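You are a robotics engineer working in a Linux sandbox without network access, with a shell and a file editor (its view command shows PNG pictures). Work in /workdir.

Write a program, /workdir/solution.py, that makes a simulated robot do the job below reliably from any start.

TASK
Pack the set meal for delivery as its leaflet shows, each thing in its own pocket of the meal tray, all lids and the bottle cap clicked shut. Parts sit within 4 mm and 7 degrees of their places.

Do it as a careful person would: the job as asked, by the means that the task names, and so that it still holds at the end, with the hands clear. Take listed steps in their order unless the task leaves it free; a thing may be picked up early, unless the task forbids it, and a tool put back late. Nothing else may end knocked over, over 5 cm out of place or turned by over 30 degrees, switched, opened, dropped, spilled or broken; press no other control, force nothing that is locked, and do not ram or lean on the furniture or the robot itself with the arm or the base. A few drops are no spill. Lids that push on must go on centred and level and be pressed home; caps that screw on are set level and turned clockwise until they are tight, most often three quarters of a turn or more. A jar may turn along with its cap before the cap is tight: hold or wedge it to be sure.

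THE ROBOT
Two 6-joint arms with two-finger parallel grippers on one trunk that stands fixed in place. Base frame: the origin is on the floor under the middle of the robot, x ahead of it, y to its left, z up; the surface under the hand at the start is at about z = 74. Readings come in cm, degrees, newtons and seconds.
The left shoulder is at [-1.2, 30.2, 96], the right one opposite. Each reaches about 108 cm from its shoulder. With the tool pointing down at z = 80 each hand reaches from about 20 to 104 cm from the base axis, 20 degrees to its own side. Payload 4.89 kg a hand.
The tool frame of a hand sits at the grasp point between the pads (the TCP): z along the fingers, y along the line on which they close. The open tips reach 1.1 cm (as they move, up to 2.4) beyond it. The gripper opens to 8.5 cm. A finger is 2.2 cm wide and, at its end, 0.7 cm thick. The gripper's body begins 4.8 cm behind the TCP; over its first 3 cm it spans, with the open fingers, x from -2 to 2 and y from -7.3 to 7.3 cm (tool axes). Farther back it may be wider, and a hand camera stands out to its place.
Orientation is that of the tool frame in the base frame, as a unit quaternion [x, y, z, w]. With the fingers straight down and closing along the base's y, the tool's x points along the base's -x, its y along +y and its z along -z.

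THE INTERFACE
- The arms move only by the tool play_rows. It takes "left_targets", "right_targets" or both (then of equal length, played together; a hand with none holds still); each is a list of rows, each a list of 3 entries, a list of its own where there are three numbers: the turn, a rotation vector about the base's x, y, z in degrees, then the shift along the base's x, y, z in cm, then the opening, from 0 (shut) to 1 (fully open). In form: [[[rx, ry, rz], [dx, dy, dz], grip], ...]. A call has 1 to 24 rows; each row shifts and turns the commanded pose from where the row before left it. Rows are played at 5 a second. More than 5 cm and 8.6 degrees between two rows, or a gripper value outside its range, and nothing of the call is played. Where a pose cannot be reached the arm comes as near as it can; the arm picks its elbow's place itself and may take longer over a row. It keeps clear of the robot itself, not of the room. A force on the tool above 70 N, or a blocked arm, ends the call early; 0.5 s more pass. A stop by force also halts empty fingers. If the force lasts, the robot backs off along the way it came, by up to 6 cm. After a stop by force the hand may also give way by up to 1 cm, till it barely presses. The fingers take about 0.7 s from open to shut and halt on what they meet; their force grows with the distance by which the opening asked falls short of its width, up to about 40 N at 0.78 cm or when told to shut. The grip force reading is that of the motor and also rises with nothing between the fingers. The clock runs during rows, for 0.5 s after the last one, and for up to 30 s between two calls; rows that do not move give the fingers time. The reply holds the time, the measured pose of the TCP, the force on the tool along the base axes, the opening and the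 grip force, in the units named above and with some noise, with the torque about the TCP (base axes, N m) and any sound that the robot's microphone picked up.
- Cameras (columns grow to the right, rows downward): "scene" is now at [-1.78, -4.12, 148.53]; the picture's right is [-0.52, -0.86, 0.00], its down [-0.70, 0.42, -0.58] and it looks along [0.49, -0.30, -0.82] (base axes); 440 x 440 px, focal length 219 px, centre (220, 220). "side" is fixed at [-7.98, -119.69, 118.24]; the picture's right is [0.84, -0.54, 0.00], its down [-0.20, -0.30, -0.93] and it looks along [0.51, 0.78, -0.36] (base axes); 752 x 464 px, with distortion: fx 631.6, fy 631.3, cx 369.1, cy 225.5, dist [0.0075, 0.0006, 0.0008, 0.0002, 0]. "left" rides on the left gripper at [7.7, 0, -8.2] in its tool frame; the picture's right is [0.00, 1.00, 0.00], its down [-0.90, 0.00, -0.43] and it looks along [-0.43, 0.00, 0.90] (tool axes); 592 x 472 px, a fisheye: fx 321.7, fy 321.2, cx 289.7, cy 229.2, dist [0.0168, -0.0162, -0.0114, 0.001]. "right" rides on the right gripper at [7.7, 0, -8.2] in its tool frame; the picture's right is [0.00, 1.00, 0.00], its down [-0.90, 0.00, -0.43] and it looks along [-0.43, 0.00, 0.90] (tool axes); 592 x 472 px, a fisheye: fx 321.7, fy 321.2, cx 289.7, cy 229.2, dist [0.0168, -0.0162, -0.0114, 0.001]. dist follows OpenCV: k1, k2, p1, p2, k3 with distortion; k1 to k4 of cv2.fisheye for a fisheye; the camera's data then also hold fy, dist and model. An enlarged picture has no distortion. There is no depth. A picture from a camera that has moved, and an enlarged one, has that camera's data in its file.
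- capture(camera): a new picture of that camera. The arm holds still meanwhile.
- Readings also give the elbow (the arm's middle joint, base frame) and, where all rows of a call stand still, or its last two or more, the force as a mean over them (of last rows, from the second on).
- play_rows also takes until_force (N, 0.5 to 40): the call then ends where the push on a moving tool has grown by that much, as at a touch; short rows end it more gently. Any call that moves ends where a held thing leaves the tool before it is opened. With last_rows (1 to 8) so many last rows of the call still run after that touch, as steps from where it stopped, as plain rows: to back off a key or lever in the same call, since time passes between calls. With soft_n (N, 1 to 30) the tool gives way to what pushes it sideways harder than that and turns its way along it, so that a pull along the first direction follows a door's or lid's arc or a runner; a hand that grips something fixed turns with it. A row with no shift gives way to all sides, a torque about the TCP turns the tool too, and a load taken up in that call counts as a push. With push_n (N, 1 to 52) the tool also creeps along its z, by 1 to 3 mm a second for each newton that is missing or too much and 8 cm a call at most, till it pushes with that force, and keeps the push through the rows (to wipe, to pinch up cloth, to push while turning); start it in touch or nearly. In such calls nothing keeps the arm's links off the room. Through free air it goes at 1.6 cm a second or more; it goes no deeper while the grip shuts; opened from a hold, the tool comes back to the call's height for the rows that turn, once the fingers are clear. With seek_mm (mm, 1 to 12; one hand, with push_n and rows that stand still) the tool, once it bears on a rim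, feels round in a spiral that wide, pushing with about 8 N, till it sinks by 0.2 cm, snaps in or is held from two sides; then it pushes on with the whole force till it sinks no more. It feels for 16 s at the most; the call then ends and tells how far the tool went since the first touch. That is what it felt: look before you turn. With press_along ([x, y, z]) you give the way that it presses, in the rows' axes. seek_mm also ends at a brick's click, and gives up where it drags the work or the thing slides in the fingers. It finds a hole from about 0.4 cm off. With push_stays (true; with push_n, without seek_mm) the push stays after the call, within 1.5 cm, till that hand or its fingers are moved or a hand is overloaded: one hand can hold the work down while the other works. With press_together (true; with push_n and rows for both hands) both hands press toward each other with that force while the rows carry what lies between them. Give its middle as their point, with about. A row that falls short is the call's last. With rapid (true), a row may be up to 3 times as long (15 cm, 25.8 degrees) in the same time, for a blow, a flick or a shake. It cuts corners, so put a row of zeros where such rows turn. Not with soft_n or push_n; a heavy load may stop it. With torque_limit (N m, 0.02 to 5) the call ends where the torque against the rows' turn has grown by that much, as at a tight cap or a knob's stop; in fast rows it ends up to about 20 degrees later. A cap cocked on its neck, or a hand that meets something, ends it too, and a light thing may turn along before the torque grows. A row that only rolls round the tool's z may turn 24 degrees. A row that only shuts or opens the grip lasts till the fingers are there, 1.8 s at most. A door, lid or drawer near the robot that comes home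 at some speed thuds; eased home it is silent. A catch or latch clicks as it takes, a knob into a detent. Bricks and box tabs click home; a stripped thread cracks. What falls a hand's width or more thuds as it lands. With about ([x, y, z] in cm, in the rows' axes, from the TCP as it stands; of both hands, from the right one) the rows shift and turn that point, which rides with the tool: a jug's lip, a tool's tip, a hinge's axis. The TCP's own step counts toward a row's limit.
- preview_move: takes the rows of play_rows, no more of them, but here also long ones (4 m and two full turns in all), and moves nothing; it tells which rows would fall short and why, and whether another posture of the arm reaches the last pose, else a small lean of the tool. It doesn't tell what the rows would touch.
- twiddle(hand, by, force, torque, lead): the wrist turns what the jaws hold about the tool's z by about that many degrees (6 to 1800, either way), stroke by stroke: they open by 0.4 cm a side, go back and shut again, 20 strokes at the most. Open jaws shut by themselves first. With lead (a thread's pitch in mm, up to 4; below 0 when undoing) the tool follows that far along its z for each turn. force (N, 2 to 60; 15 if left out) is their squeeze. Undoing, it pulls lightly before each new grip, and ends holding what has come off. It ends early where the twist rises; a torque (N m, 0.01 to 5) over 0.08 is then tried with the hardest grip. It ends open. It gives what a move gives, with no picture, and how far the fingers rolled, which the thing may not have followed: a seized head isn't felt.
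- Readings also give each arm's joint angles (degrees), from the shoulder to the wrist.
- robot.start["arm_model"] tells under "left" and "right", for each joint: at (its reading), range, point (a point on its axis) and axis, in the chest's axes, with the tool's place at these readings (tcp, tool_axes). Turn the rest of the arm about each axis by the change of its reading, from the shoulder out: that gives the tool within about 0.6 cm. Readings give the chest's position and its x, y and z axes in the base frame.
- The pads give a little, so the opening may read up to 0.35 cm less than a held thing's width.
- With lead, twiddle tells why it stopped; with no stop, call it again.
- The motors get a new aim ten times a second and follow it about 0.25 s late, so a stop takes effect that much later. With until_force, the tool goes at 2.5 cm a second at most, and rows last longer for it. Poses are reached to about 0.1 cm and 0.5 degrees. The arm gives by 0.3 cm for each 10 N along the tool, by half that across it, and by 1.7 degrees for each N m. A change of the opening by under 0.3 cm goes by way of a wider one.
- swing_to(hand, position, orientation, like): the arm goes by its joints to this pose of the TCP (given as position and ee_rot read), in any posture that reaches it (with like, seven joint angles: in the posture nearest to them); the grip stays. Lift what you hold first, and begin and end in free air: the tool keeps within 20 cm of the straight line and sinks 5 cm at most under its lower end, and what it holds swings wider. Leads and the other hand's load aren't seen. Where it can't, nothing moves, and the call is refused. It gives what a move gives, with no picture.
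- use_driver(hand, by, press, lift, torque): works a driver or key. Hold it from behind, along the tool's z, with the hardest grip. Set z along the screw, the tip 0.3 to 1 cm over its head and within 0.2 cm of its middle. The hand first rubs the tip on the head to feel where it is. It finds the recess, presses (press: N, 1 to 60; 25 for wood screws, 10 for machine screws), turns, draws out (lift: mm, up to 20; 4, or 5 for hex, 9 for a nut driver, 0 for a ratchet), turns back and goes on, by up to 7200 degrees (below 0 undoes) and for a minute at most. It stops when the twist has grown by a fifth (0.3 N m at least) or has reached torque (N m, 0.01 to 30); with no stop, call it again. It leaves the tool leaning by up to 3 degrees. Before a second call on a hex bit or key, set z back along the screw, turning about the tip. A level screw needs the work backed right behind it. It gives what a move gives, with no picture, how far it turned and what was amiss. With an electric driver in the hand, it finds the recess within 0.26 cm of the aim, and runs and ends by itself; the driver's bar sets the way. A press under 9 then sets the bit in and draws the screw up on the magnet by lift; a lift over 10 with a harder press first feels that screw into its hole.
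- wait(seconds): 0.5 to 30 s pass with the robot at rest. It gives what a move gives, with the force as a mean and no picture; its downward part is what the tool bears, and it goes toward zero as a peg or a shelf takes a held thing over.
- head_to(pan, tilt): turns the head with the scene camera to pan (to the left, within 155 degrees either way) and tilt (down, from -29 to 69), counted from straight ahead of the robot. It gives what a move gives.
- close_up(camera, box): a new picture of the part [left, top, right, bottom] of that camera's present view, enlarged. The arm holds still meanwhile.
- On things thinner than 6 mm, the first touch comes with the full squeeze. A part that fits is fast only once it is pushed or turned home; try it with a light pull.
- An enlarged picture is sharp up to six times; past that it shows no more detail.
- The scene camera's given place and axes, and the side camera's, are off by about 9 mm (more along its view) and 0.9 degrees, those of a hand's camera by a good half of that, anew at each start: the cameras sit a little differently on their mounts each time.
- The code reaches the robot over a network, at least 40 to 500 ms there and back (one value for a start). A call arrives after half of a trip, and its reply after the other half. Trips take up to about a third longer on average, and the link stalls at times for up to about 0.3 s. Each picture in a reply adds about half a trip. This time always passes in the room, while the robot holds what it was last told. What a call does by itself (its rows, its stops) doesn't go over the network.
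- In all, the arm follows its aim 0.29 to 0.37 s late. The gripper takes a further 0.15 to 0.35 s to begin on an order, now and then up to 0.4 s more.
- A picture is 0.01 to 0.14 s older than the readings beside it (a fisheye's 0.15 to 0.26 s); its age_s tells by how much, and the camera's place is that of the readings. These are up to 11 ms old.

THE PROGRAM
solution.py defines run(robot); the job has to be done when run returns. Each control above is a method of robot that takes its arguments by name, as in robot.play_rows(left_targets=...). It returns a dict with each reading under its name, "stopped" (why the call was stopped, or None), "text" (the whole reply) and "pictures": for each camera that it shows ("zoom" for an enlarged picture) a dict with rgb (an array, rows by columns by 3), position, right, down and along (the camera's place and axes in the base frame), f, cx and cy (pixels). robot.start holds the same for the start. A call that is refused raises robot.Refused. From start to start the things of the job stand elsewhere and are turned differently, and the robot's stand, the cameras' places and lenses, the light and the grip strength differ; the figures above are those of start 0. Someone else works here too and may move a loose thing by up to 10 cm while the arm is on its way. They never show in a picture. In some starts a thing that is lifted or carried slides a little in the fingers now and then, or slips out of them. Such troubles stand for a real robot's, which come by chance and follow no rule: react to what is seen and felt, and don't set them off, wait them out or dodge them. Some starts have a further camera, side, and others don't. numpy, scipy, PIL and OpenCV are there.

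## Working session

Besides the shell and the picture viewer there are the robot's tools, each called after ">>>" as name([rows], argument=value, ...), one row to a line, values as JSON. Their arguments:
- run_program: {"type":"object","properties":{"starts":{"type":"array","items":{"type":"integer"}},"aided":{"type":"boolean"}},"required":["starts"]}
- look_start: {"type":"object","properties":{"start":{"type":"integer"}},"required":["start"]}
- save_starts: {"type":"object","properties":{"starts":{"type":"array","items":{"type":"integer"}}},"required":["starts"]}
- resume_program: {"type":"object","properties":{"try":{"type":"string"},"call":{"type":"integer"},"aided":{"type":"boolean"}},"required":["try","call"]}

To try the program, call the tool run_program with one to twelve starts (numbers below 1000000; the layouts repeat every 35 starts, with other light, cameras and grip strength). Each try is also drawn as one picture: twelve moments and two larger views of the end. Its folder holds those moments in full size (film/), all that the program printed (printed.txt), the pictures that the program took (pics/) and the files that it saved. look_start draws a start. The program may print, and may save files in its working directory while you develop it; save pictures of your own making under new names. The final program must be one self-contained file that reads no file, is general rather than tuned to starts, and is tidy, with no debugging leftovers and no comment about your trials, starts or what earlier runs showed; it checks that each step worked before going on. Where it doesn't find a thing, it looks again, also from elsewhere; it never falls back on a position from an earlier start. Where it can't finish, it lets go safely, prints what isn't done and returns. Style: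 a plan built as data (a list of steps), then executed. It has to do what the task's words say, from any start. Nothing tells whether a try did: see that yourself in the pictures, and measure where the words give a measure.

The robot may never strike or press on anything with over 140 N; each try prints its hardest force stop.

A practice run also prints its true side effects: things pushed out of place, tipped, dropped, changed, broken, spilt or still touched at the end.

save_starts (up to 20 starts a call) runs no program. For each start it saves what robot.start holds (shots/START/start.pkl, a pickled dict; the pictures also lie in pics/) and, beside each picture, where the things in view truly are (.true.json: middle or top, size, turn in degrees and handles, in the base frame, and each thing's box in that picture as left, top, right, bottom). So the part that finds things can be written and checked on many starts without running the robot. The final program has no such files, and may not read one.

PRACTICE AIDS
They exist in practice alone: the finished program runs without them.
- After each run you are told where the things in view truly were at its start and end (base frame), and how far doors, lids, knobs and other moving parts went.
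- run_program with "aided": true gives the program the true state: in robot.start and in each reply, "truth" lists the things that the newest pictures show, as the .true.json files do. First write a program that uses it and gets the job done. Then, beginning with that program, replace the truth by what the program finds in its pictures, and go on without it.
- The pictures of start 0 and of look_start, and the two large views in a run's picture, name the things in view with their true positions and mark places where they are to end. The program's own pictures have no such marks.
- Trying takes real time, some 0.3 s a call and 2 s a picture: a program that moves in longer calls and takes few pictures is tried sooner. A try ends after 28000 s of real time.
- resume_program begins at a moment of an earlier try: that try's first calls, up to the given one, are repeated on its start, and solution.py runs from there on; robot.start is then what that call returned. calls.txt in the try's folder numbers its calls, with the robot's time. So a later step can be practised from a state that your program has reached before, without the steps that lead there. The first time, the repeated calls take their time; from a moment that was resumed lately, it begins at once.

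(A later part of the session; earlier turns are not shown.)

>>> run_program(starts=[140,143,146,153], aided=true)

```text
start 140: the program ran to its end; ended at 2264 s after 796 calls; force stops 0; side effects: none; picture: runs/023_start140/film.png
truly, at the start (base frame, cm): meal tray middle [50.9, -38.3, 74.8], turned -87.0 degrees; kimchi cup middle [72.1, -0.6, 75.9], turned 76.0 degrees; pickled radish cup middle [29.8, -22.5, 75.9], turned -156.0 degrees; spinach cup middle [57.5, -17.2, 75.9], turned 36.0 degrees; braised bean cup middle [39.6, -16.7, 75.9], turned 98.0 degrees; carrot salad cup middle [30.7, -40.5, 75.9], turned -179.0 degrees; rice tub middle [51.3, -62.1, 75.9], turned -84.0 degrees; rolled omelette tub middle [42.0, -75.1, 75.9], turned -93.0 degrees; foil rice roll middle [31.0, -59.5, 75.9], turned -114.0 degrees; yoghurt drink middle [40.8, -9.0, 77.7], turned -103.0 degrees; soy sauce bottle middle [51.3, -8.4, 76.5], turned 49.0 degrees; seaweed packet middle [34.1, -76.8, 76.2], turned 107.0 degrees; cutlery box middle [59.2, -72.0, 75.1], turned 96.0 degrees; round lid middle [48.8, -16.6, 74.5], turned -93.0 degrees; round lid middle [69.9, -9.4, 74.5], turned 56.0 degrees; round lid middle [59.1, -4.3, 74.5], turned -94.0 degrees
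truly, at the end (base frame, cm): meal tray middle [50.8, -37.9, 74.8], turned -87.0 degrees; kimchi cup middle [72.1, -0.6, 75.9], turned 76.0 degrees; pickled radish cup middle [59.5, -33.9, 76.3], turned 168.0 degrees; spinach cup middle [57.5, -17.2, 75.9], turned 36.0 degrees; braised bean cup middle [60.4, -48.3, 76.3], turned 15.0 degrees; carrot salad cup middle [30.7, -40.5, 75.9], turned -179.0 degrees; rice tub middle [51.4, -62.9, 75.9], turned -88.0 degrees; rolled omelette tub middle [42.0, -75.1, 75.9], turned -93.0 degrees; foil rice roll middle [31.0, -59.5, 75.9], turned -114.0 degrees; yoghurt drink middle [40.8, -9.0, 77.7], turned -103.0 degrees; soy sauce bottle middle [45.8, -46.5, 76.9], turned 34.0 degrees; seaweed packet middle [59.9, -53.5, 76.6], turned 94.0 degrees; cutlery box middle [59.1, -72.0, 75.1], turned 96.0 degrees; round lid middle [48.8, -16.6, 74.5], turned -93.0 degrees; round lid middle [69.9, -9.4, 74.5], turned 56.0 degrees; round lid middle [59.1, -4.3, 74.5], turned -94.0 degrees
radish into its pocket: DROP radish
beans into its pocket: DROP beans
soy into its pocket: the soy was not standing where it had been
soy into its pocket: DROP soy
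seaweed into its pocket: DROP seaweed
seaweed into its pocket: the fallen seaweed was not gripped
seaweed into its pocket: the seaweed was not standing where it had been
seaweed into its pocket: the seaweed was not standing where it had been
seaweed into its pocket: the seaweed may not be in its place
seaweed into its pocket: the fallen seaweed was not gripped
seaweed into its pocket: the fallen seaweed was not gripped
seaweed into its pocket: the fallen seaweed was not gripped
seaweed into its pocket: the fallen seaweed was not gripped
cap onto soy: DROP cap
cap onto soy: the fallen cap was not gripped
cap onto soy: the fallen cap was not gripped
cap onto soy: the fallen cap was not gripped
cap onto soy: the fallen cap was not gripped
cap onto soy: the fallen cap was not gripped
cap onto soy: the fallen cap was not gripped
cap onto soy: the cap was not gripped
cap onto soy: the cap was not gripped
cap onto soy: DROP cap
DONE ['radish into its pocket', 'beans into its pocket', 'soy into its pocket']
The meal is packed.
real 3020 s cpu 614 s, 244 pictures, 552 calls troubles 40

start 143: the program ran to its end; ended at 1028 s after 396 calls; force stops 0; side effects: none; picture: runs/023_start143/film.png
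truly, at the start (base frame, cm): meal tray middle [48.9, -49.3, 74.8], turned -90.0 degrees; kimchi cup middle [64.7, -8.8, 75.9], turned 168.0 degrees; pickled radish cup middle [29.3, -35.5, 75.9], turned 129.0 degrees; spinach cup middle [38.5, -18.0, 75.9], turned 150.0 degrees; braised bean cup middle [38.4, -27.9, 75.9], turned -168.0 degrees; carrot salad cup middle [31.2, -26.1, 75.9], turned 0.0 degrees; rice tub middle [52.6, -71.8, 75.9], turned -79.0 degrees; rolled omelette tub middle [42.7, -85.3, 75.9], turned 87.0 degrees; foil rice roll middle [28.5, -66.5, 75.9], turned -75.0 degrees; yoghurt drink middle [39.5, -7.8, 77.7], turned -155.0 degrees; soy sauce bottle middle [28.2, -47.5, 76.5], turned 162.0 degrees; seaweed packet middle [33.4, -80.9, 76.2], turned 86.0 degrees; cutlery box middle [75.8, -78.0, 75.1], turned 30.0 degrees; round lid middle [47.4, -28.8, 74.5], turned -73.0 degrees; round lid middle [61.8, -28.2, 74.5], turned -103.0 degrees; round lid middle [61.6, -18.6, 74.5], turned 114.0 degrees
truly, at the end (base frame, cm): meal tray middle [48.9, -49.2, 74.8], turned -91.0 degrees; kimchi cup middle [64.7, -8.8, 75.9], turned 168.0 degrees; pickled radish cup middle [57.8, -45.8, 76.3], turned 90.0 degrees; spinach cup middle [38.5, -18.0, 75.9], turned 150.0 degrees; braised bean cup middle [57.7, -60.1, 76.3], turned 169.0 degrees; carrot salad cup middle [31.2, -26.1, 75.9], turned 0.0 degrees; rice tub middle [52.6, -71.8, 75.9], turned -79.0 degrees; rolled omelette tub middle [42.7, -85.3, 75.9], turned 87.0 degrees; foil rice roll middle [28.5, -66.5, 75.9], turned -75.0 degrees; yoghurt drink middle [39.5, -7.8, 77.7], turned -155.0 degrees; soy sauce bottle middle [43.3, -57.4, 76.9], turned 65.0 degrees; seaweed packet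 middle [42.8, -61.6, 76.6], turned -90.0 degrees; cutlery box middle [75.8, -78.0, 75.1], turned 30.0 degrees; round lid middle [47.4, -28.8, 74.5], turned -73.0 degrees; round lid middle [61.8, -28.2, 74.5], turned -103.0 degrees; round lid middle [61.6, -18.6, 74.5], turned 114.0 degrees
radish into its pocket: the radish was not standing where it had been
radish into its pocket: DROP radish
beans into its pocket: DROP beans
soy into its pocket: DROP soy
seaweed into its pocket: DROP seaweed
cap onto soy: DROP cap
cap onto soy: DROP cap
cap onto soy: DROP cap
DONE ['radish into its pocket', 'beans into its pocket', 'soy into its pocket', 'seaweed into its pocket', 'cap onto soy']
The meal is packed.
real 1306 s cpu 242 s, 112 pictures, 284 calls troubles 15

start 146: the program ran to its end; ended at 1128 s after 387 calls; force stops 0; side effects: none; picture: runs/023_start146/film.png
truly, at the start (base frame, cm): meal tray middle [52.5, -41.8, 74.8], turned -3.0 degrees; kimchi cup middle [32.8, -34.4, 75.9], turned -92.0 degrees; pickled radish cup middle [33.2, -21.5, 75.9], turned 34.0 degrees; spinach cup middle [37.5, -10.1, 75.9], turned -135.0 degrees; braised bean cup middle [43.3, -23.5, 75.9], turned 79.0 degrees; carrot salad cup middle [53.7, -24.3, 75.9], turned -92.0 degrees; rice tub middle [54.8, -62.3, 75.9], turned -75.0 degrees; rolled omelette tub middle [46.8, -74.4, 75.9], turned -88.0 degrees; foil rice roll middle [39.4, -68.2, 75.9], turned -93.0 degrees; yoghurt drink middle [74.4, -1.1, 77.7], turned 154.0 degrees; soy sauce bottle middle [61.4, -24.2, 76.5], turned 161.0 degrees; seaweed packet middle [32.8, -80.0, 76.2], turned 143.0 degrees; cutlery box middle [62.6, -71.2, 75.1], turned -97.0 degrees; round lid middle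 [46.4, -13.5, 74.5], turned -92.0 degrees; round lid middle [68.2, -17.6, 74.5], turned -86.0 degrees; round lid middle [62.2, -9.0, 74.5], turned 68.0 degrees
truly, at the end (base frame, cm): meal tray middle [52.4, -41.8, 74.8], turned -3.0 degrees; kimchi cup middle [32.8, -34.4, 75.9], turned -92.0 degrees; pickled radish cup middle [49.3, -32.8, 76.3], turned -3.0 degrees; spinach cup middle [37.5, -10.1, 75.9], turned -135.0 degrees; braised bean cup middle [63.5, -33.5, 76.3], turned 128.0 degrees; carrot salad cup middle [53.7, -24.3, 75.9], turned -92.0 degrees; rice tub middle [54.8, -62.3, 75.9], turned -75.0 degrees; rolled omelette tub middle [46.8, -74.4, 75.9], turned -88.0 degrees; foil rice roll middle [39.4, -68.2, 75.9], turned -93.0 degrees; yoghurt drink middle [74.4, -1.1, 77.7], turned 154.0 degrees; soy sauce bottle middle [59.9, -26.2, 75.2], turned -79.0 degrees; seaweed packet middle [64.5, -48.5, 76.6], turned 178.0 degrees; cutlery box middle [62.6, -71.2, 75.1], turned -97.0 degrees; round lid middle [46.4, -13.5, 74.5], turned -92.0 degrees; round lid middle [68.6, -16.7, 74.5], turned -86.0 degrees; round lid middle [62.2, -9.0, 74.5], turned 68.0 degrees
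radish into its pocket: DROP radish
beans into its pocket: DROP beans
soy into its pocket: DROP soy
soy into its pocket: the right arm did not get through (None)
soy into its pocket: the soy is out of reach
seaweed into its pocket: DROP seaweed
seaweed into its pocket: the fallen seaweed was not gripped
DONE ['radish into its pocket', 'beans into its pocket', 'seaweed into its pocket']
The meal is packed.
real 1346 s cpu 246 s, 115 pictures, 272 calls troubles 12

start 153: the program ran to its end; ended at 1664 s after 542 calls; force stops 0; side effects: none; picture: runs/023_start153/film.png
truly, at the start (base frame, cm): meal tray middle [47.4, -44.5, 74.8], turned -89.0 degrees; kimchi cup middle [40.0, -17.7, 75.9], turned -109.0 degrees; pickled radish cup middle [28.8, -32.6, 75.9], turned 116.0 degrees; spinach cup middle [51.3, -13.2, 75.9], turned -90.0 degrees; braised bean cup middle [31.1, -8.1, 75.9], turned 72.0 degrees; carrot salad cup middle [30.0, -16.3, 75.9], turned 159.0 degrees; rice tub middle [50.0, -66.9, 75.9], turned -90.0 degrees; rolled omelette tub middle [40.7, -80.3, 75.9], turned -94.0 degrees; foil rice roll middle [31.1, -71.1, 75.9], turned 113.0 degrees; yoghurt drink middle [56.6, -4.0, 77.7], turned -126.0 degrees; soy sauce bottle middle [28.2, -0.2, 76.5], turned 141.0 degrees; seaweed packet middle [30.7, -83.7, 76.2], turned -152.0 degrees; cutlery box middle [62.5, -73.1, 75.1], turned 92.0 degrees; round lid middle [51.7, -22.6, 74.5], turned -100.0 degrees; round lid middle [70.3, -13.3, 74.5], turned 156.0 degrees; round lid middle [61.0, -18.8, 74.5], turned 127.0 degrees
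truly, at the end (base frame, cm): meal tray middle [47.4, -44.5, 74.8], turned -89.0 degrees; kimchi cup middle [40.0, -17.7, 75.9], turned -109.0 degrees; pickled radish cup middle [56.3, -40.6, 76.3], turned 74.0 degrees; spinach cup middle [51.3, -13.2, 75.9], turned -90.0 degrees; braised bean cup middle [56.5, -55.0, 76.3], turned 36.0 degrees; carrot salad cup middle [30.0, -16.3, 75.9], turned 159.0 degrees; rice tub middle [50.0, -66.9, 75.9], turned -90.0 degrees; rolled omelette tub middle [40.7, -80.3, 75.9], turned -94.0 degrees; foil rice roll middle [31.1, -71.1, 75.9], turned 113.0 degrees; yoghurt drink middle [56.6, -4.0, 77.7], turned -126.0 degrees; soy sauce bottle middle [42.2, -52.7, 76.9], turned 168.0 degrees; seaweed packet middle [33.6, -47.2, 76.3], turned -179.0 degrees; cutlery box middle [62.5, -73.1, 75.1], turned 92.0 degrees; round lid middle [51.7, -22.6, 74.5], turned -100.0 degrees; round lid middle [70.3, -13.3, 74.5], turned 156.0 degrees; round lid middle [61.0, -18.8, 74.5], turned 127.0 degrees
radish into its pocket: DROP radish
beans into its pocket: DROP beans
soy into its pocket: DROP soy
seaweed into its pocket: DROP seaweed
seaweed into its pocket: the fallen seaweed was not gripped
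seaweed into its pocket: the fallen seaweed was not gripped
seaweed into its pocket: the fallen seaweed was not gripped
seaweed into its pocket: the fallen seaweed was not gripped
seaweed into its pocket: the fallen seaweed was not gripped
seaweed into its pocket: the fallen seaweed was not gripped
seaweed into its pocket: the fallen seaweed was not gripped
seaweed into its pocket: the fallen seaweed was not gripped
seaweed into its pocket: the fallen seaweed was not gripped
cap onto soy: DROP cap
cap onto soy: the fallen cap was not gripped
cap onto soy: the right arm did not get through (None)
cap onto soy: the right arm did not get through (None)
cap onto soy: the right arm did not get through (None)
cap onto soy: the right arm did not get through (None)
cap onto soy: the right arm did not get through (None)
cap onto soy: the right arm did not get through (None)
cap onto soy: the right arm did not get through (None)
cap onto soy: the right arm did not get through (None)
DONE ['radish into its pocket', 'beans into its pocket', 'soy into its pocket']
Stopped: the right arm did not get through (None)
The meal is packed.
real 1994 s cpu 385 s, 156 pictures, 386 calls troubles 38
```

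```bash
cd /workdir; ls; ls runs | tail -8; wc -l src/*.py; cat build.sh; cat fl.sh; cat an.sh
```

```text
__pycache__
an.sh
build.sh
core.py
dev.py
ed.py
fl.sh
lg.sh
lint.py
mont.py
old
pics
rings.pkl
runs
sh.py
shots
solution.py
src
start0
t1.py
t2.py
t3.py
t4.py
t5.py
t6.py
t_bias.py
t_c2.py
t_c3.py
t_col.py
t_crop.py
t_fall.py
t_fall0.py
t_fall2.py
t_far.py
t_far2.py
t_far3.py
t_far4.py
t_far5.py
t_far6.py
t_far7.py
t_feat.py
t_fill.py
t_find.py
t_fit.py
t_ghost.py
t_held.py
t_hol.py
t_hull.py
t_lid2.py
t_mos.py
t_mos2.py
t_moved.py
t_plan.py
t_resc.py
t_ring.py
t_ring2.py
t_roll.py
t_roll2.py
t_route.py
t_sea.py
t_seek.py
t_show.py
t_slides.py
t_soy.py
t_st2.py
t_stat.py
t_stray.py
t_tray.py
t_var.py
t_var2.py
t_z.py
truth.py
xlib.py
022_start110
022_start114
022_start116
022_start117
023_start140
023_start143
023_start146
023_start153
   203 src/a_head.py
   183 src/b_geom.py
   265 src/c_view.py
   285 src/d_find.py
   131 src/d_find2.py
   188 src/e_arm.py
   124 src/f_room.py
   209 src/g_plan.py
   560 src/h_work.py
    64 src/z_dbg.py
    30 src/z_drop.py
    37 src/z_lid.py
    27 src/z_tip.py
  2306 total
cd /workdir; cat src/[a-h]_*.py src/z_dbg.py > core.py; cp core.py solution.py; [ -n "$1" ] && cat src/z_$1.py >> solution.py; true
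grep -E '^!!.*\]|fallen #|rescue|^      truth \[|tray sought|^  tray \[ ?-?([1-9]|0\.[5-9])|^  tray \[[^]]* -?([1-9]|0\.[5-9])[0-9.]* *\]' runs/$1/log.txt | sed 's/ T \[.*//; s/about \[[^]]*\] //' | cut -c1-${2:-190}
# anomalies of a batch
for r in runs/$1_start*; do echo "## $r"; awk '
/^==/{step=$2" "$3" "$4" "$5; n=0; head=$0; if ($0~/RELAY|slide/) print substr($0,1,110)}
/^  hover/{n++; if(n==2) print "  again:",substr(head,1,100)}
/^  sought/{print "  ",step,substr($0,1,60)}
/^!!/{print substr($0,1,120)}
/SLID/{print "  ",step,substr($0,3,12),substr($0,index($0,"slid"))}
/^  pick|^  placed/{f=$0; sub(/.*fit /,"",f); if (f+0<0.3) print "  weak",step,substr($0,1,70)}
' $r/log.txt; done
```

```bash
cd /workdir; cat src/a_head.py src/b_geom.py src/e_arm.py
```

```text
"""Pack the set meal into its tray, in the order that the leaflet shows.

Lengths are in cm, angles in degrees, forces in N, all in the robot's base frame.
"""
from contextlib import contextmanager, suppress
from copy import copy, deepcopy
from dataclasses import dataclass, replace
from functools import cache
from itertools import product

import cv2
import numpy as np
from scipy import ndimage
from scipy.optimize import least_squares
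from scipy.spatial.transform import Rotation

HANDS = ("left", "right")
TABLE = 74.0

# The tray in its own frame: x to the right and y away from someone who reads its lettering.
TRAY_SIZE = (30.0, 25.3)
TRAY_TOP = 1.6
TRAY_CORNER = 0.9
POCKET_FLOOR = 0.4


@dataclass(frozen=True)
class Pocket:
    x: float
    y: float
    length: float
    width: float = 0.0  # 0 for a round pocket
    turn: float = 0.0


POCKETS = {
    "kimchi": Pocket(-10.8, 8.95, 4.86),
    "radish": Pocket(-3.6, 8.95, 4.86),
    "spinach": Pocket(3.6, 8.95, 4.86),
    "beans": Pocket(10.8, 8.95, 4.86),
    "carrot": Pocket(11.6, 1.35, 4.86),
    "rice": Pocket(-9.0, 1.35, 9.88, 5.08),
    "omelette": Pocket(2.6, 1.35, 9.88, 5.08),
    "roll": Pocket(-7.2, -5.45, 13.48, 4.28),
    "yoghurt": Pocket(3.5, -5.45, 3.95),
    "soy": Pocket(8.2, -5.45, 2.55),
    "seaweed": Pocket(12.4, -6.05, 5.39, 2.45, 90.0),
    "cutlery": Pocket(-3.0, -10.45, 20.39, 2.68),
}


@dataclass(frozen=True)
class Colour:
    """Ranges of hue, saturation, lightness against the table's, and share of the table's own tint."""
    hue: tuple = None
    saturation: tuple = (-9, 9)
    light: tuple = (-9, 9)
    tint: tuple = (-9, 9)


@dataclass(frozen=True)
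class Face:
    """A level section of a thing by which it is spotted."""
    z: float
    length: float
    width: float
    colour: Colour
    crisp: float = 0.5  # how much its outline counts against its colour
    apart: float = 1.0  # how surely that colour is absent round it
    out: float = 0.0  # of an upright section: how far it lies in front of the thing's axis


ANY, LIGHTER, DARKER = 0, 1, -1


@dataclass(frozen=True)
class Ring:
    """A level edge by which a thing is measured; `side` says where it shows: "near", "far" or "all"."""
    z: float
    length: float
    width: float = 0.0
    corner: float = 0.0
    side: str = "all"
    inside: int = ANY  # how it looks inside the ring, against outside
    bulge: float = 0.0  # the radius of a rounded edge that has this ring as its core


@dataclass(frozen=True)
class Kind:
    name: str
    length: float
    width: float  # 0 for a round thing
    height: float
    hold: float  # height of the fingertips over its foot
    widest: tuple  # the heights between which the pads touch it
    faces: tuple
    rings: tuple
    count: int = 1
    sink: float = TRAY_TOP - POCKET_FLOOR  # how far it goes down into its pocket, or over what it closes
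    see_through: bool = False
    sides: tuple = ()  # upright sections, each as long as the thing is across, by which it is spotted when it lies
    hollow: bool = False  # open at its foot, which shows as a dark middle when it stands on its head

    @property
    def narrow(self):
        return self.width or self.length

    @property
    def slender(self):
        return self.height > self.narrow

    @property
    def middle(self):
        return np.array([0, 0, self.height / 2])

    def corners(self, margin=0.0):
        """Points round its foot and its top, in its own frame."""
        rim = outline(self.length + 2 * margin, self.width and self.width + 2 * margin, step=1.5)[0]
        return np.vstack([lift3(rim, 0.0), lift3(rim, self.height + margin)])

    def span(self, turn):
        """Its width between fingers that stand at this turn from its long axis."""
        return self.width if self.width and abs(wrap(turn, 180)) < 60 else self.length


def cup(name, colour):
    rings = (Ring(3.8, 5.17, inside=LIGHTER), Ring(3.79, 4.855, inside=DARKER), Ring(3.25, 4.99, side="near", inside=LIGHTER),
             Ring(0.15, 4.4, side="near"))
    sides = (Face(1.7, 4.7, 3.3, colour, 0.5, 0.5), Face(3.52, 2.6, 0.56, WHITE, 0.3, out=2.4))
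    return Kind(name, 5.1, 0, 3.8, 1.8, (3.0, 3.8), (Face(3.8, 4.9, 0, colour),), rings, sides=sides)


def tub(name, colour):
    rings = (Ring(3.8, 10.08, 5.255, 0.6, inside=LIGHTER), Ring(3.76, 9.79, 4.995, 0.5, inside=DARKER))
    return Kind(name, 10.0, 5.2, 3.8, 1.8, (3.0, 3.8), (Face(3.8, 10.0, 5.2, colour),), rings)


def lid(name, long, wide, count):
    def ring(z, less, side, inside):
        return Ring(z, long - less, wide and wide - less, 0.15, side, inside)

    smoky = Colour(tint=(-0.3, 0.9), saturation=(-1, 0.27), light=(-0.5, 0.45))
    rings = (ring(1.0, 0.02, "far", ANY), ring(0.85, 0.14, "far", DARKER),
             ring(0.81, 0.0, "near", LIGHTER), ring(0.05, 0.06, "near", DARKER))
    return Kind(name, long, wide, 1.0, 0.15, (0.0, 1.0), (Face(1.0, long, wide, smoky, 0.8, 0.0),), rings, count, 0.8, True)


PALE = Colour(saturation=(-1, 0.13), light=(0.04, 9), tint=(-9, 0.5))
DARK = Colour(saturation=(-1, 0.3), light=(-9, -0.25), tint=(-9, 0.4))
GLOSSY_DARK = replace(DARK, light=(-9, 0.0))
BROWN = replace(GLOSSY_DARK, saturation=(-1, 0.5))
WHITE = Colour(saturation=(-1, 0.2), light=(-0.05, 9), tint=(-9, 0.6))
PINK = Colour((-60, 20), (0.04, 0.6), (-0.5, 9))
TEAL = Colour((167, 205), (0.2, 9))
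RED = Colour((-25, 20), (0.25, 9))
KINDS = {kind.name: kind for kind in (
    cup("kimchi", Colour((-39, -5), (0.25, 9))),
    cup("carrot", Colour((-73, -39), (0.25, 9))),
    cup("radish", Colour((-105, -73), (0.25, 9))),
    cup("spinach", Colour((-155, -107), (0.25, 9))),
    cup("beans", DARK),
    tub("rice", PALE),
    tub("omelette", Colour((-115, -55), (0.07, 0.45), (-0.05, 9))),
    lid("cup lid", 5.7, 0, 5),
    lid("tub lid", 10.68, 5.88, 2),
    Kind("roll", 12.8, 4.0, 3.8, 1.5, (1.5, 2.6), (Face(2.8, 12.6, 3.8, PALE, 0.3, 0.7),),
         (Ring(2.47, 10.2, 1.4, side="far", bulge=1.3),)),
    Kind("yoghurt", 3.8, 0, 7.5, 3.2, (3.2, 5.3), (Face(7.5, 2.4, 0, Colour((-170, -125), (0.45, 9))),),
         (Ring(7.52, 2.42), Ring(0.16, 3.78, side="near")),
         sides=(Face(2.7, 3.9, 5.4, PINK), Face(6.9, 2.4, 1.2, PINK))),
    Kind("soy", 2.4, 0, 5.0, 1.6, (1.6, 3.2), (Face(2.2, 2.5, 0, GLOSSY_DARK, 0.05, 0.5), Face(4.8, 1.2, 0, WHITE)),
         (Ring(4.83, 1.09), Ring(3.95, 1.13, side="near", inside=LIGHTER), Ring(3.45, 2.41), Ring(0.0, 2.42, side="near")),
         sides=(Face(1.8, 2.5, 3.6, BROWN), Face(4.4, 1.15, 0.9, WHITE))),
    Kind("seaweed", 5.2, 2.2, 4.5, 2.0, (2.0, 4.2), (Face(4.4, 5.1, 2.1, TEAL, 0.6), Face(2.2, 5.2, 2.2, TEAL, 0.1)),
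         (Ring(4.41, 5.05, 2.15, 0.3, "far"), Ring(0.2, 5.03, 1.99, 0.3, "near")), sides=(Face(2.25, 5.15, 4.45, TEAL, 0.7, out=1.1),)),
    Kind("cutlery", 20.0, 2.4, 2.2, 1.3, (1.3, 2.2), (Face(2.2, 20.0, 2.4, Colour((-92, -52), (0.13, 9))),),
         (Ring(2.15, 19.9, 2.35, 0.3),)),
    Kind("cap", 1.75, 0, 1.3, 0.2, (0.2, 1.3), (Face(1.2, 1.7, 0, RED, 0.35),),
         (Ring(1.3, 1.71, side="far"), Ring(1.3, 1.71, side="near", inside=LIGHTER), Ring(0.0, 1.74, side="near")),
         sink=1.0, sides=(Face(0.65, 1.75, 1.3, RED),), hollow=True),
)}


@dataclass(frozen=True)
class Step:
    """Put a thing of this kind into its pocket, or press it onto the packed thing named by `onto`."""
    kind: str
    onto: str = ""

    def __str__(self):
        return f"{self.kind} onto {self.onto}" if self.onto else f"{self.kind} into its pocket"


CUPS, TUBS = ("kimchi", "radish", "spinach", "beans", "carrot"), ("rice", "omelette")
PLAN = [
    *(Step(name) for name in CUPS),
    *(Step("cup lid", onto=name) for name in CUPS),
    *(Step(name) for name in TUBS),
    *(Step("tub lid", onto=name) for name in TUBS),
    *(Step(name) for name in ("roll", "yoghurt", "soy", "seaweed")),
    Step("cap", onto="soy"),
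    Step("cutlery"),
]


class Trouble(Exception):
    """A step did not work out."""


class OutOfReach(Trouble):
    """No hand can get at a thing as matters stand."""


# ---------------------------------------------------------------- geometry

def wrap(angle, period=360.0):
    return (angle + period / 2) % period - period / 2


def heading(angle):
    a = np.radians(angle)
    return np.stack([np.cos(a), np.sin(a)], -1)


def bearing(v):
    return np.degrees(np.arctan2(v[..., 1], v[..., 0]))


def turn2(angle):
    c, s = heading(angle)
    return np.array([[c, -s], [s, c]])


def turn3(axis, angle):
    vectors = np.outer(angle, np.eye(3)["xyz".index(axis)])
    return Rotation.from_rotvec(vectors, degrees=True).as_matrix().reshape(*np.shape(angle), 3, 3)


def lift3(xy, z):
    xy = np.asarray(xy, float)
    return np.concatenate([xy, np.broadcast_to(z, xy.shape[:-1])[..., None]], -1)


def length(v):
    return np.linalg.norm(v, axis=-1)


def outline(long, wide, corner=0.0, step=0.25):
    """Points and outward normals round a circle (wide = 0) or along the straight sides of a box."""
    if not wide:
        normals = heading(np.linspace(0, 360, max(24, int(np.pi * long / step)), endpoint=False))
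        return normals * long / 2, normals
    points, normals = [], []
    for normal, out, side in (((1, 0), long, wide), ((-1, 0), long, wide), ((0, 1), wide, long), ((0, -1), wide, long)):
        half = side / 2 - corner
        along = np.linspace(-half, half, max(7, int(2 * half / step)))
        points.append(np.multiply(normal, out / 2) + np.outer(along, (-normal[1], normal[0])))
        normals.append(np.tile(normal, (len(along), 1)))
    return np.vstack(points), np.vstack(normals).astype(float)


def outside(local, long, wide):
    """Signed distance of points from a circle (wide = 0) or a box about the origin."""
    if not wide:
        return length(local) - long / 2
    over = np.abs(local) - (long / 2, wide / 2)
    return length(np.maximum(over, 0)) + np.minimum(over.max(-1), 0)


FINGERS_DOWN = np.diag([-1.0, 1.0, -1.0])


@dataclass
class Pose:
    """A place and the axes of a frame, or arrays of them."""
    place: np.ndarray
    axes: np.ndarray

    @staticmethod
    def of(place, yaw, lean=0.0):
        """The hand's camera faces along `yaw`; `lean` tips the fingers toward the camera's side."""
        return Pose(np.array(place, float), turn3("z", yaw) @ FINGERS_DOWN @ turn3("y", lean))

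    @staticmethod
    def stack(poses):
        return Pose(np.array([pose.place for pose in poses]), np.array([pose.axes for pose in poses]))

    @property
    def yaw(self):
        return float(bearing(self.axes[:2, 1])) - 90.0

    @property
    def lean(self):
        return float(np.degrees(np.arctan2(self.axes[2, 0], -self.axes[2, 2])))

    def shifted(self, shift):
        return Pose(self.place + shift, self.axes)

    def raised(self, rise):
        return self.shifted((0, 0, rise))

    def at_height(self, z):
        return Pose(lift3(self.place[..., :2], z), self.axes)

    def __getitem__(self, index):
        return Pose(self.place[index], self.axes[index])

    def carry(self, points):
        return points @ self.axes.T + self.place

    def __matmul__(self, other):
        return Pose(self.place + self.axes @ other.place, self.axes @ other.axes)

    def inverse(self):
        return Pose(-self.axes.T @ self.place, self.axes.T)


@dataclass
class Grid:
    """A square raster over the table; rows run along y, columns along x."""
    centre: np.ndarray
    half: float
    cell: float

    def __post_init__(self):
        self.size = 2 * int(round(self.half / self.cell)) + 1
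        axis = (np.arange(self.size) - self.size // 2) * self.cell
        self.xy = np.stack(np.meshgrid(axis, axis), -1) + self.centre
        axis = axis[0] + (4 * np.arange(-1, self.size // 4 + 2) + 1.5) * self.cell
        self.coarse = np.stack(np.meshgrid(axis, axis), -1) + self.centre

    def refine(self, values):
        """Spreads smooth values from the coarse points over all cells."""
        fine = cv2.resize(values.astype(np.float32), None, fx=4, fy=4, interpolation=cv2.INTER_LINEAR)
        return np.ascontiguousarray(fine[4:4 + self.size, 4:4 + self.size])

    def index(self, xy):
        ij = np.round((np.asarray(xy) - self.centre) / self.cell).astype(int) + self.size // 2
        ij = np.clip(ij, 0, self.size - 1)
        return ij[..., 1], ij[..., 0]


# ---------------------------------------------------------------- the gripper's shape

FULL_OPENING = 8.5


def tip_reach(opening):
    """How far the fingertips stand beyond the TCP."""
    return float(np.interp(opening, [0, 2.1, 3.4, 4.7, 5.9, 7.2, 8.5], [2.42, 2.40, 2.33, 2.15, 1.91, 1.58, 1.08]))


def fingertips(opening):
    """The two corners of the edge in which the fingers end, midway between the pads, in the tool frame."""
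    return np.array([(side, 0, tip_reach(opening)) for side in (-1.1, 1.1)])


def gripper_boxes(opening):
    """The fingers, their links and the palm as (low, high) corners in the tool frame."""
    tip, gap = tip_reach(opening), opening / 2
    boxes = [((-3.8, -4.3, -9.0), (3.8, 4.3, -7.0)), ((-2.0, -2.5, -7.0), (2.0, 2.5, -5.5)), ((-0.7, -2.5, -5.5), (0.7, 2.5, -4.8))]
    for x, y0, y1, z0, z1 in ((1.1, gap, gap + 0.75, tip - 1.9, tip),
                              (1.1, gap, gap + 1.4, tip - 3.8, tip - 1.9),
                              (1.6, gap, gap + 2.4, tip - 5.0, tip - 3.8),
                              (2.0, 0.75 * gap, gap + 3.3, -7.8, tip - 5.0)):
        boxes += [((-x, y0, z0), (x, y1, z1)), ((-x, -y1, z0), (x, -y0, z1))]
    return np.array(boxes)


def box_points(low, high, step):
    """Points spread over the surface of a box."""
    axes = [np.linspace(a, b, int(np.ceil((b - a) / step)) + 1) for a, b in zip(low, high)]
    points = np.stack(np.meshgrid(*axes), -1).reshape(-1, 3)
    return points[(np.isclose(points, low) | np.isclose(points, high)).any(1)]


@cache
def hand_shape(opening):
    """The hand as points and radii in the tool frame: the gripper's skin, then balls for its body and camera."""
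    skin = np.vstack([box_points(low, high, 1.15 if high[2] > -1.5 else 2.2) for low, high in gripper_boxes(opening)])
    balls = np.array([(0, 0, -11, 4.8), (0, 0, -15, 4.8), (0, 0, -19, 4.8), (8.0, 0, -9.6, 3.0), (4.5, 0, -12, 3.0)])
    return np.vstack([skin, balls[:, :3]]), np.r_[np.zeros(len(skin)), balls[:, 3]]


# Weights that spread balls along the arm, from the elbow over the wrist's joints.
ARM_BLEND = np.vstack([np.linspace(np.eye(4)[k], np.eye(4)[k + 1], count + 1)[1:] for k, count in enumerate((8, 3, 2))])


# ---------------------------------------------------------------- the arms

ROW_SHIFT, ROW_TURN, MOST_ROWS = 4.4, 8.0, 24
STILL = (np.zeros(3), np.zeros(3))


@dataclass
class Load:
    """A thing in the hand: its pose in the tool frame, and its width between the pads."""
    kind: Kind
    pose: Pose
    span: float


class Link:
    """The robot, its newest readings and the clicks heard so far."""

    def __init__(self, robot):
        self.robot, self.reading, self.clicks = robot, robot.start, 0

    def call(self, control, **arguments):
        try:
            self.reading = getattr(self.robot, control)(**arguments)
        except self.robot.Refused as refusal:
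            raise Trouble(f"{control} was refused: {refusal}") from refusal
        self.clicks += any(word in str(self.reading.get("heard")) for word in ("snap", "click"))
        odd(self.reading, arguments)  #dbg
        return self.reading


class Arm:
    """One arm: what it can reach, and its moves."""

    def __init__(self, link, hand):
        self.link, self.hand = link, hand
        self.mount, self.cast, self.calibrated = np.zeros(6), np.zeros(2), False
        self.bias = np.zeros(3)  # added to its readings, so that both arms agree on where things are
        self.opening, self.load = FULL_OPENING, None
        self.course = np.zeros(2)  # the way it last went over the table, as a vector no longer than 1
        start = link.robot.start
        self.first_view = View(start, hand, self.pose)
        model = start["arm_model"][hand]
        points, axes = np.array(model["point"]) + start["chest position"], np.array(model["axis"])
        across = axes[1]
        self.base = lift3(points[0, :2], points[1, 2])
        self.upper, self.fore = (length(np.cross(points[b] - points[a], across)) for a, b in ((1, 3), (3, 4)))
        self.wrist_step = abs((points[6] - points[5]) @ axes[5])
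        self.tool_length = abs((np.add(model["tcp"], start["chest position"]) - points[5]) @ axes[6])
        self.offset = (points[5] - self.base) @ across

    @property
    def pose(self):
        reading = self.link.reading
        return Pose(self.bias + reading[self.hand + "_position"],
                    Rotation.from_quat(reading[self.hand + "_ee_rot"]).as_matrix())

    @property
    def width(self):
        return self.link.reading[self.hand + "_opening"]

    @property
    def force(self):
        reading = self.link.reading
        return np.array(reading.get(self.hand + "_mean force", reading[self.hand + "_wrist_force"]), float)

    def posture(self, pose):
        """For tool poses: the room left to the ends of reach, the last and first joints' angles, and the joints' places."""
        along, ahead_axis = pose.axes[..., 2], pose.axes[..., 0]
        wrist = pose.place - self.tool_length * along
        radius = np.maximum(length(wrist[..., :2] - self.base[:2]), abs(self.offset) + 0.01)
        swing = bearing(wrist - self.base) - np.degrees(np.arcsin(self.offset / radius))
        out, across = lift3(heading(swing), 0.0), lift3(heading(swing + 90), 0.0)
        step = np.cross(along, across)
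        step /= length(step)[..., None]
        bend = wrist - self.wrist_step * step
        ahead, up = ((bend - self.base) * out).sum(-1), bend[..., 2] - self.base[2]
        span = np.hypot(ahead, up)
        spare = np.minimum(self.upper + self.fore - 0.3 - span, np.minimum(span - 17.0, ahead - 6.0))
        roll = np.degrees(np.arctan2((np.cross(ahead_axis, step) * along).sum(-1), -(step * ahead_axis).sum(-1)))
        rise = np.arctan2(up, ahead) + np.arccos(
            np.clip((self.upper ** 2 + span ** 2 - self.fore ** 2) / (2 * self.upper * span), -1, 1))
        elbow = self.base + self.upper * (out * np.cos(rise)[..., None] + np.multiply.outer(np.sin(rise), (0, 0, 1)))
        return spare, roll, swing, np.stack([elbow, bend - self.offset * across, bend, wrist], -2)

    def body(self, poses, opening, load):
        """The hand, the load and the arm at these tool poses, as points with their radii."""
        points, radii = hand_shape(round(opening, 1))
        if load:
            corners = load.pose.carry(load.kind.corners())
            points, radii = np.vstack([points, corners]), np.r_[radii, np.zeros(len(corners))]
        points = poses.place[..., None, :] + points @ poses.axes.swapaxes(-1, -2)
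        return np.concatenate([points, ARM_BLEND @ self.posture(poses)[3]], -2), np.r_[radii, np.full(len(ARM_BLEND), 6.0)]

    def reaches(self, pose):
        spare, roll = self.posture(pose)[:2]
        return bool(spare > 0 and abs(roll) < 172)

    def within_reach(self, pose):
        """The pose, drawn toward the middle of the arm's range as far as it takes to reach it."""
        offset = lift3(pose.place[..., :2] - self.base[:2], 0.0)
        way = offset * (np.sign(58.0 - length(offset)) / length(offset))[..., None]
        for _ in range(20):
            spare = self.posture(pose)[0]
            if np.all(spare > 0):
                break
            pose = pose.shifted(way * np.where(spare > 0, 0, np.minimum(0.1 - spare, 4.0))[..., None])
        return pose

    def polar(self, pose):
        """Radius and bearing from the arm's base, the yaw that does not wind the wrist past its stop, and the lean."""
        offset, swing = pose.place[:2] - self.base[:2], self.posture(pose)[2]
        return np.array([length(offset), bearing(offset), swing + wrap(pose.yaw - swing), pose.lean])

    def strides(self, goal, stride):
        """How many rows the way to a pose takes."""
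        a, b = self.polar(self.pose), self.polar(goal)
        way = np.hypot(max(a[0], b[0]) * np.radians(b[1] - a[1]), b[0] - a[0])
        return int(np.ceil(max(way / stride, length(b[2:] - a[2:]) / 7.5, 1)))

    def arcs(self, goal, stride, bends):
        """Level ways to a pose round the arm's base, one for each (bow, swerve) by which it is bent aside."""
        start, share = self.pose, np.linspace(0, 1, self.strides(goal, stride) + 1)
        radius, angle, yaw, lean = np.linspace(self.polar(start), self.polar(goal), len(share)).T
        aside = np.multiply.outer(bends @ np.sin(np.pi * np.outer((1, 2), share)),
                                  heading(bearing(goal.place - start.place) + 90))
        offset = radius[:, None] * heading(angle) + aside
        return Pose.of(lift3(self.base[:2] + offset, goal.place[2]), yaw + bearing(offset) - angle, lean)

    def rows_through(self, poses, stride=ROW_SHIFT):
        rows, last = [], self.pose
        for pose in poses:
            shift = pose.place - last.place
            turn = Rotation.from_matrix(pose.axes @ last.axes.T).as_rotvec(degrees=True)
            count = int(np.ceil(max(length(shift) / stride, length(turn) / ROW_TURN, 1)))
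            rows += [(turn / count, shift / count)] * count
            last = pose
        return rows

    def play(self, rows, **options):
        """Plays (turn, shift) rows with the present grip; returns why they were cut short, or None."""
        grip = min(self.opening / FULL_OPENING, 1.0)
        rows = [[np.round(turn, 4).tolist(), np.round(shift, 4).tolist(), grip] for turn, shift in rows]
        for first in range(0, len(rows), MOST_ROWS):
            before = self.pose.place[:2]
            reply = self.link.call("play_rows", **{self.hand + "_targets": rows[first:first + MOST_ROWS]}, **options)
            shift = self.pose.place[:2] - before
            self.course = shift / max(length(shift), 5.0)
            if self.load and (self.width < self.load.span - 0.6 or "left the tool" in str(reply["stopped"])):
                name, self.load = self.load.kind.name, None
                raise Trouble(f"the {name} slipped out of the fingers")
            if reply["stopped"]:
                return reply["stopped"]
        return None

    def follow(self, poses, stride=ROW_SHIFT, rest=1):
        """Moves through free air and comes to rest."""
        stopped = self.play(self.rows_through(poses, stride) + [STILL] * rest)
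        if stopped or length(self.pose.place - poses[-1].place) > 1.5:
            raise Trouble(f"the {self.hand} arm did not get through ({stopped})")

    def settle(self, goal, tolerance):
        """Moves straight to a pose nearby, and again until the joints' coarse steps leave it within the tolerance."""
        for _ in range(5):
            pose = self.pose
            turned = np.abs(Rotation.from_matrix(goal.axes @ pose.axes.T).as_rotvec(degrees=True)).max() > 0.32
            if not turned and (np.abs(goal.place - pose.place) < (tolerance, tolerance, 0.11)).all():
                return
            self.follow([goal if turned else Pose(goal.place, pose.axes)], 2.0, 0)

    def feel(self, goal, force, stride):
        """Goes straight to a pose, or until something pushes back; says whether it did."""
        return bool(self.play(self.rows_through([goal], stride), until_force=force))

    def lower(self, z, force, stride):
        return self.feel(self.pose.at_height(z), force, stride)

    def set_opening(self, opening):
        self.opening = opening
        self.play([STILL])

    def look(self):
        reply = self.link.robot.capture(camera=self.hand)
        picture = reply["pictures"][self.hand]
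        picture["position"] = self.bias + picture["position"]
        keep(self, reply)  #dbg
        return View(reply, self.hand, self.pose, self.width, self.mount, self.cast)
```

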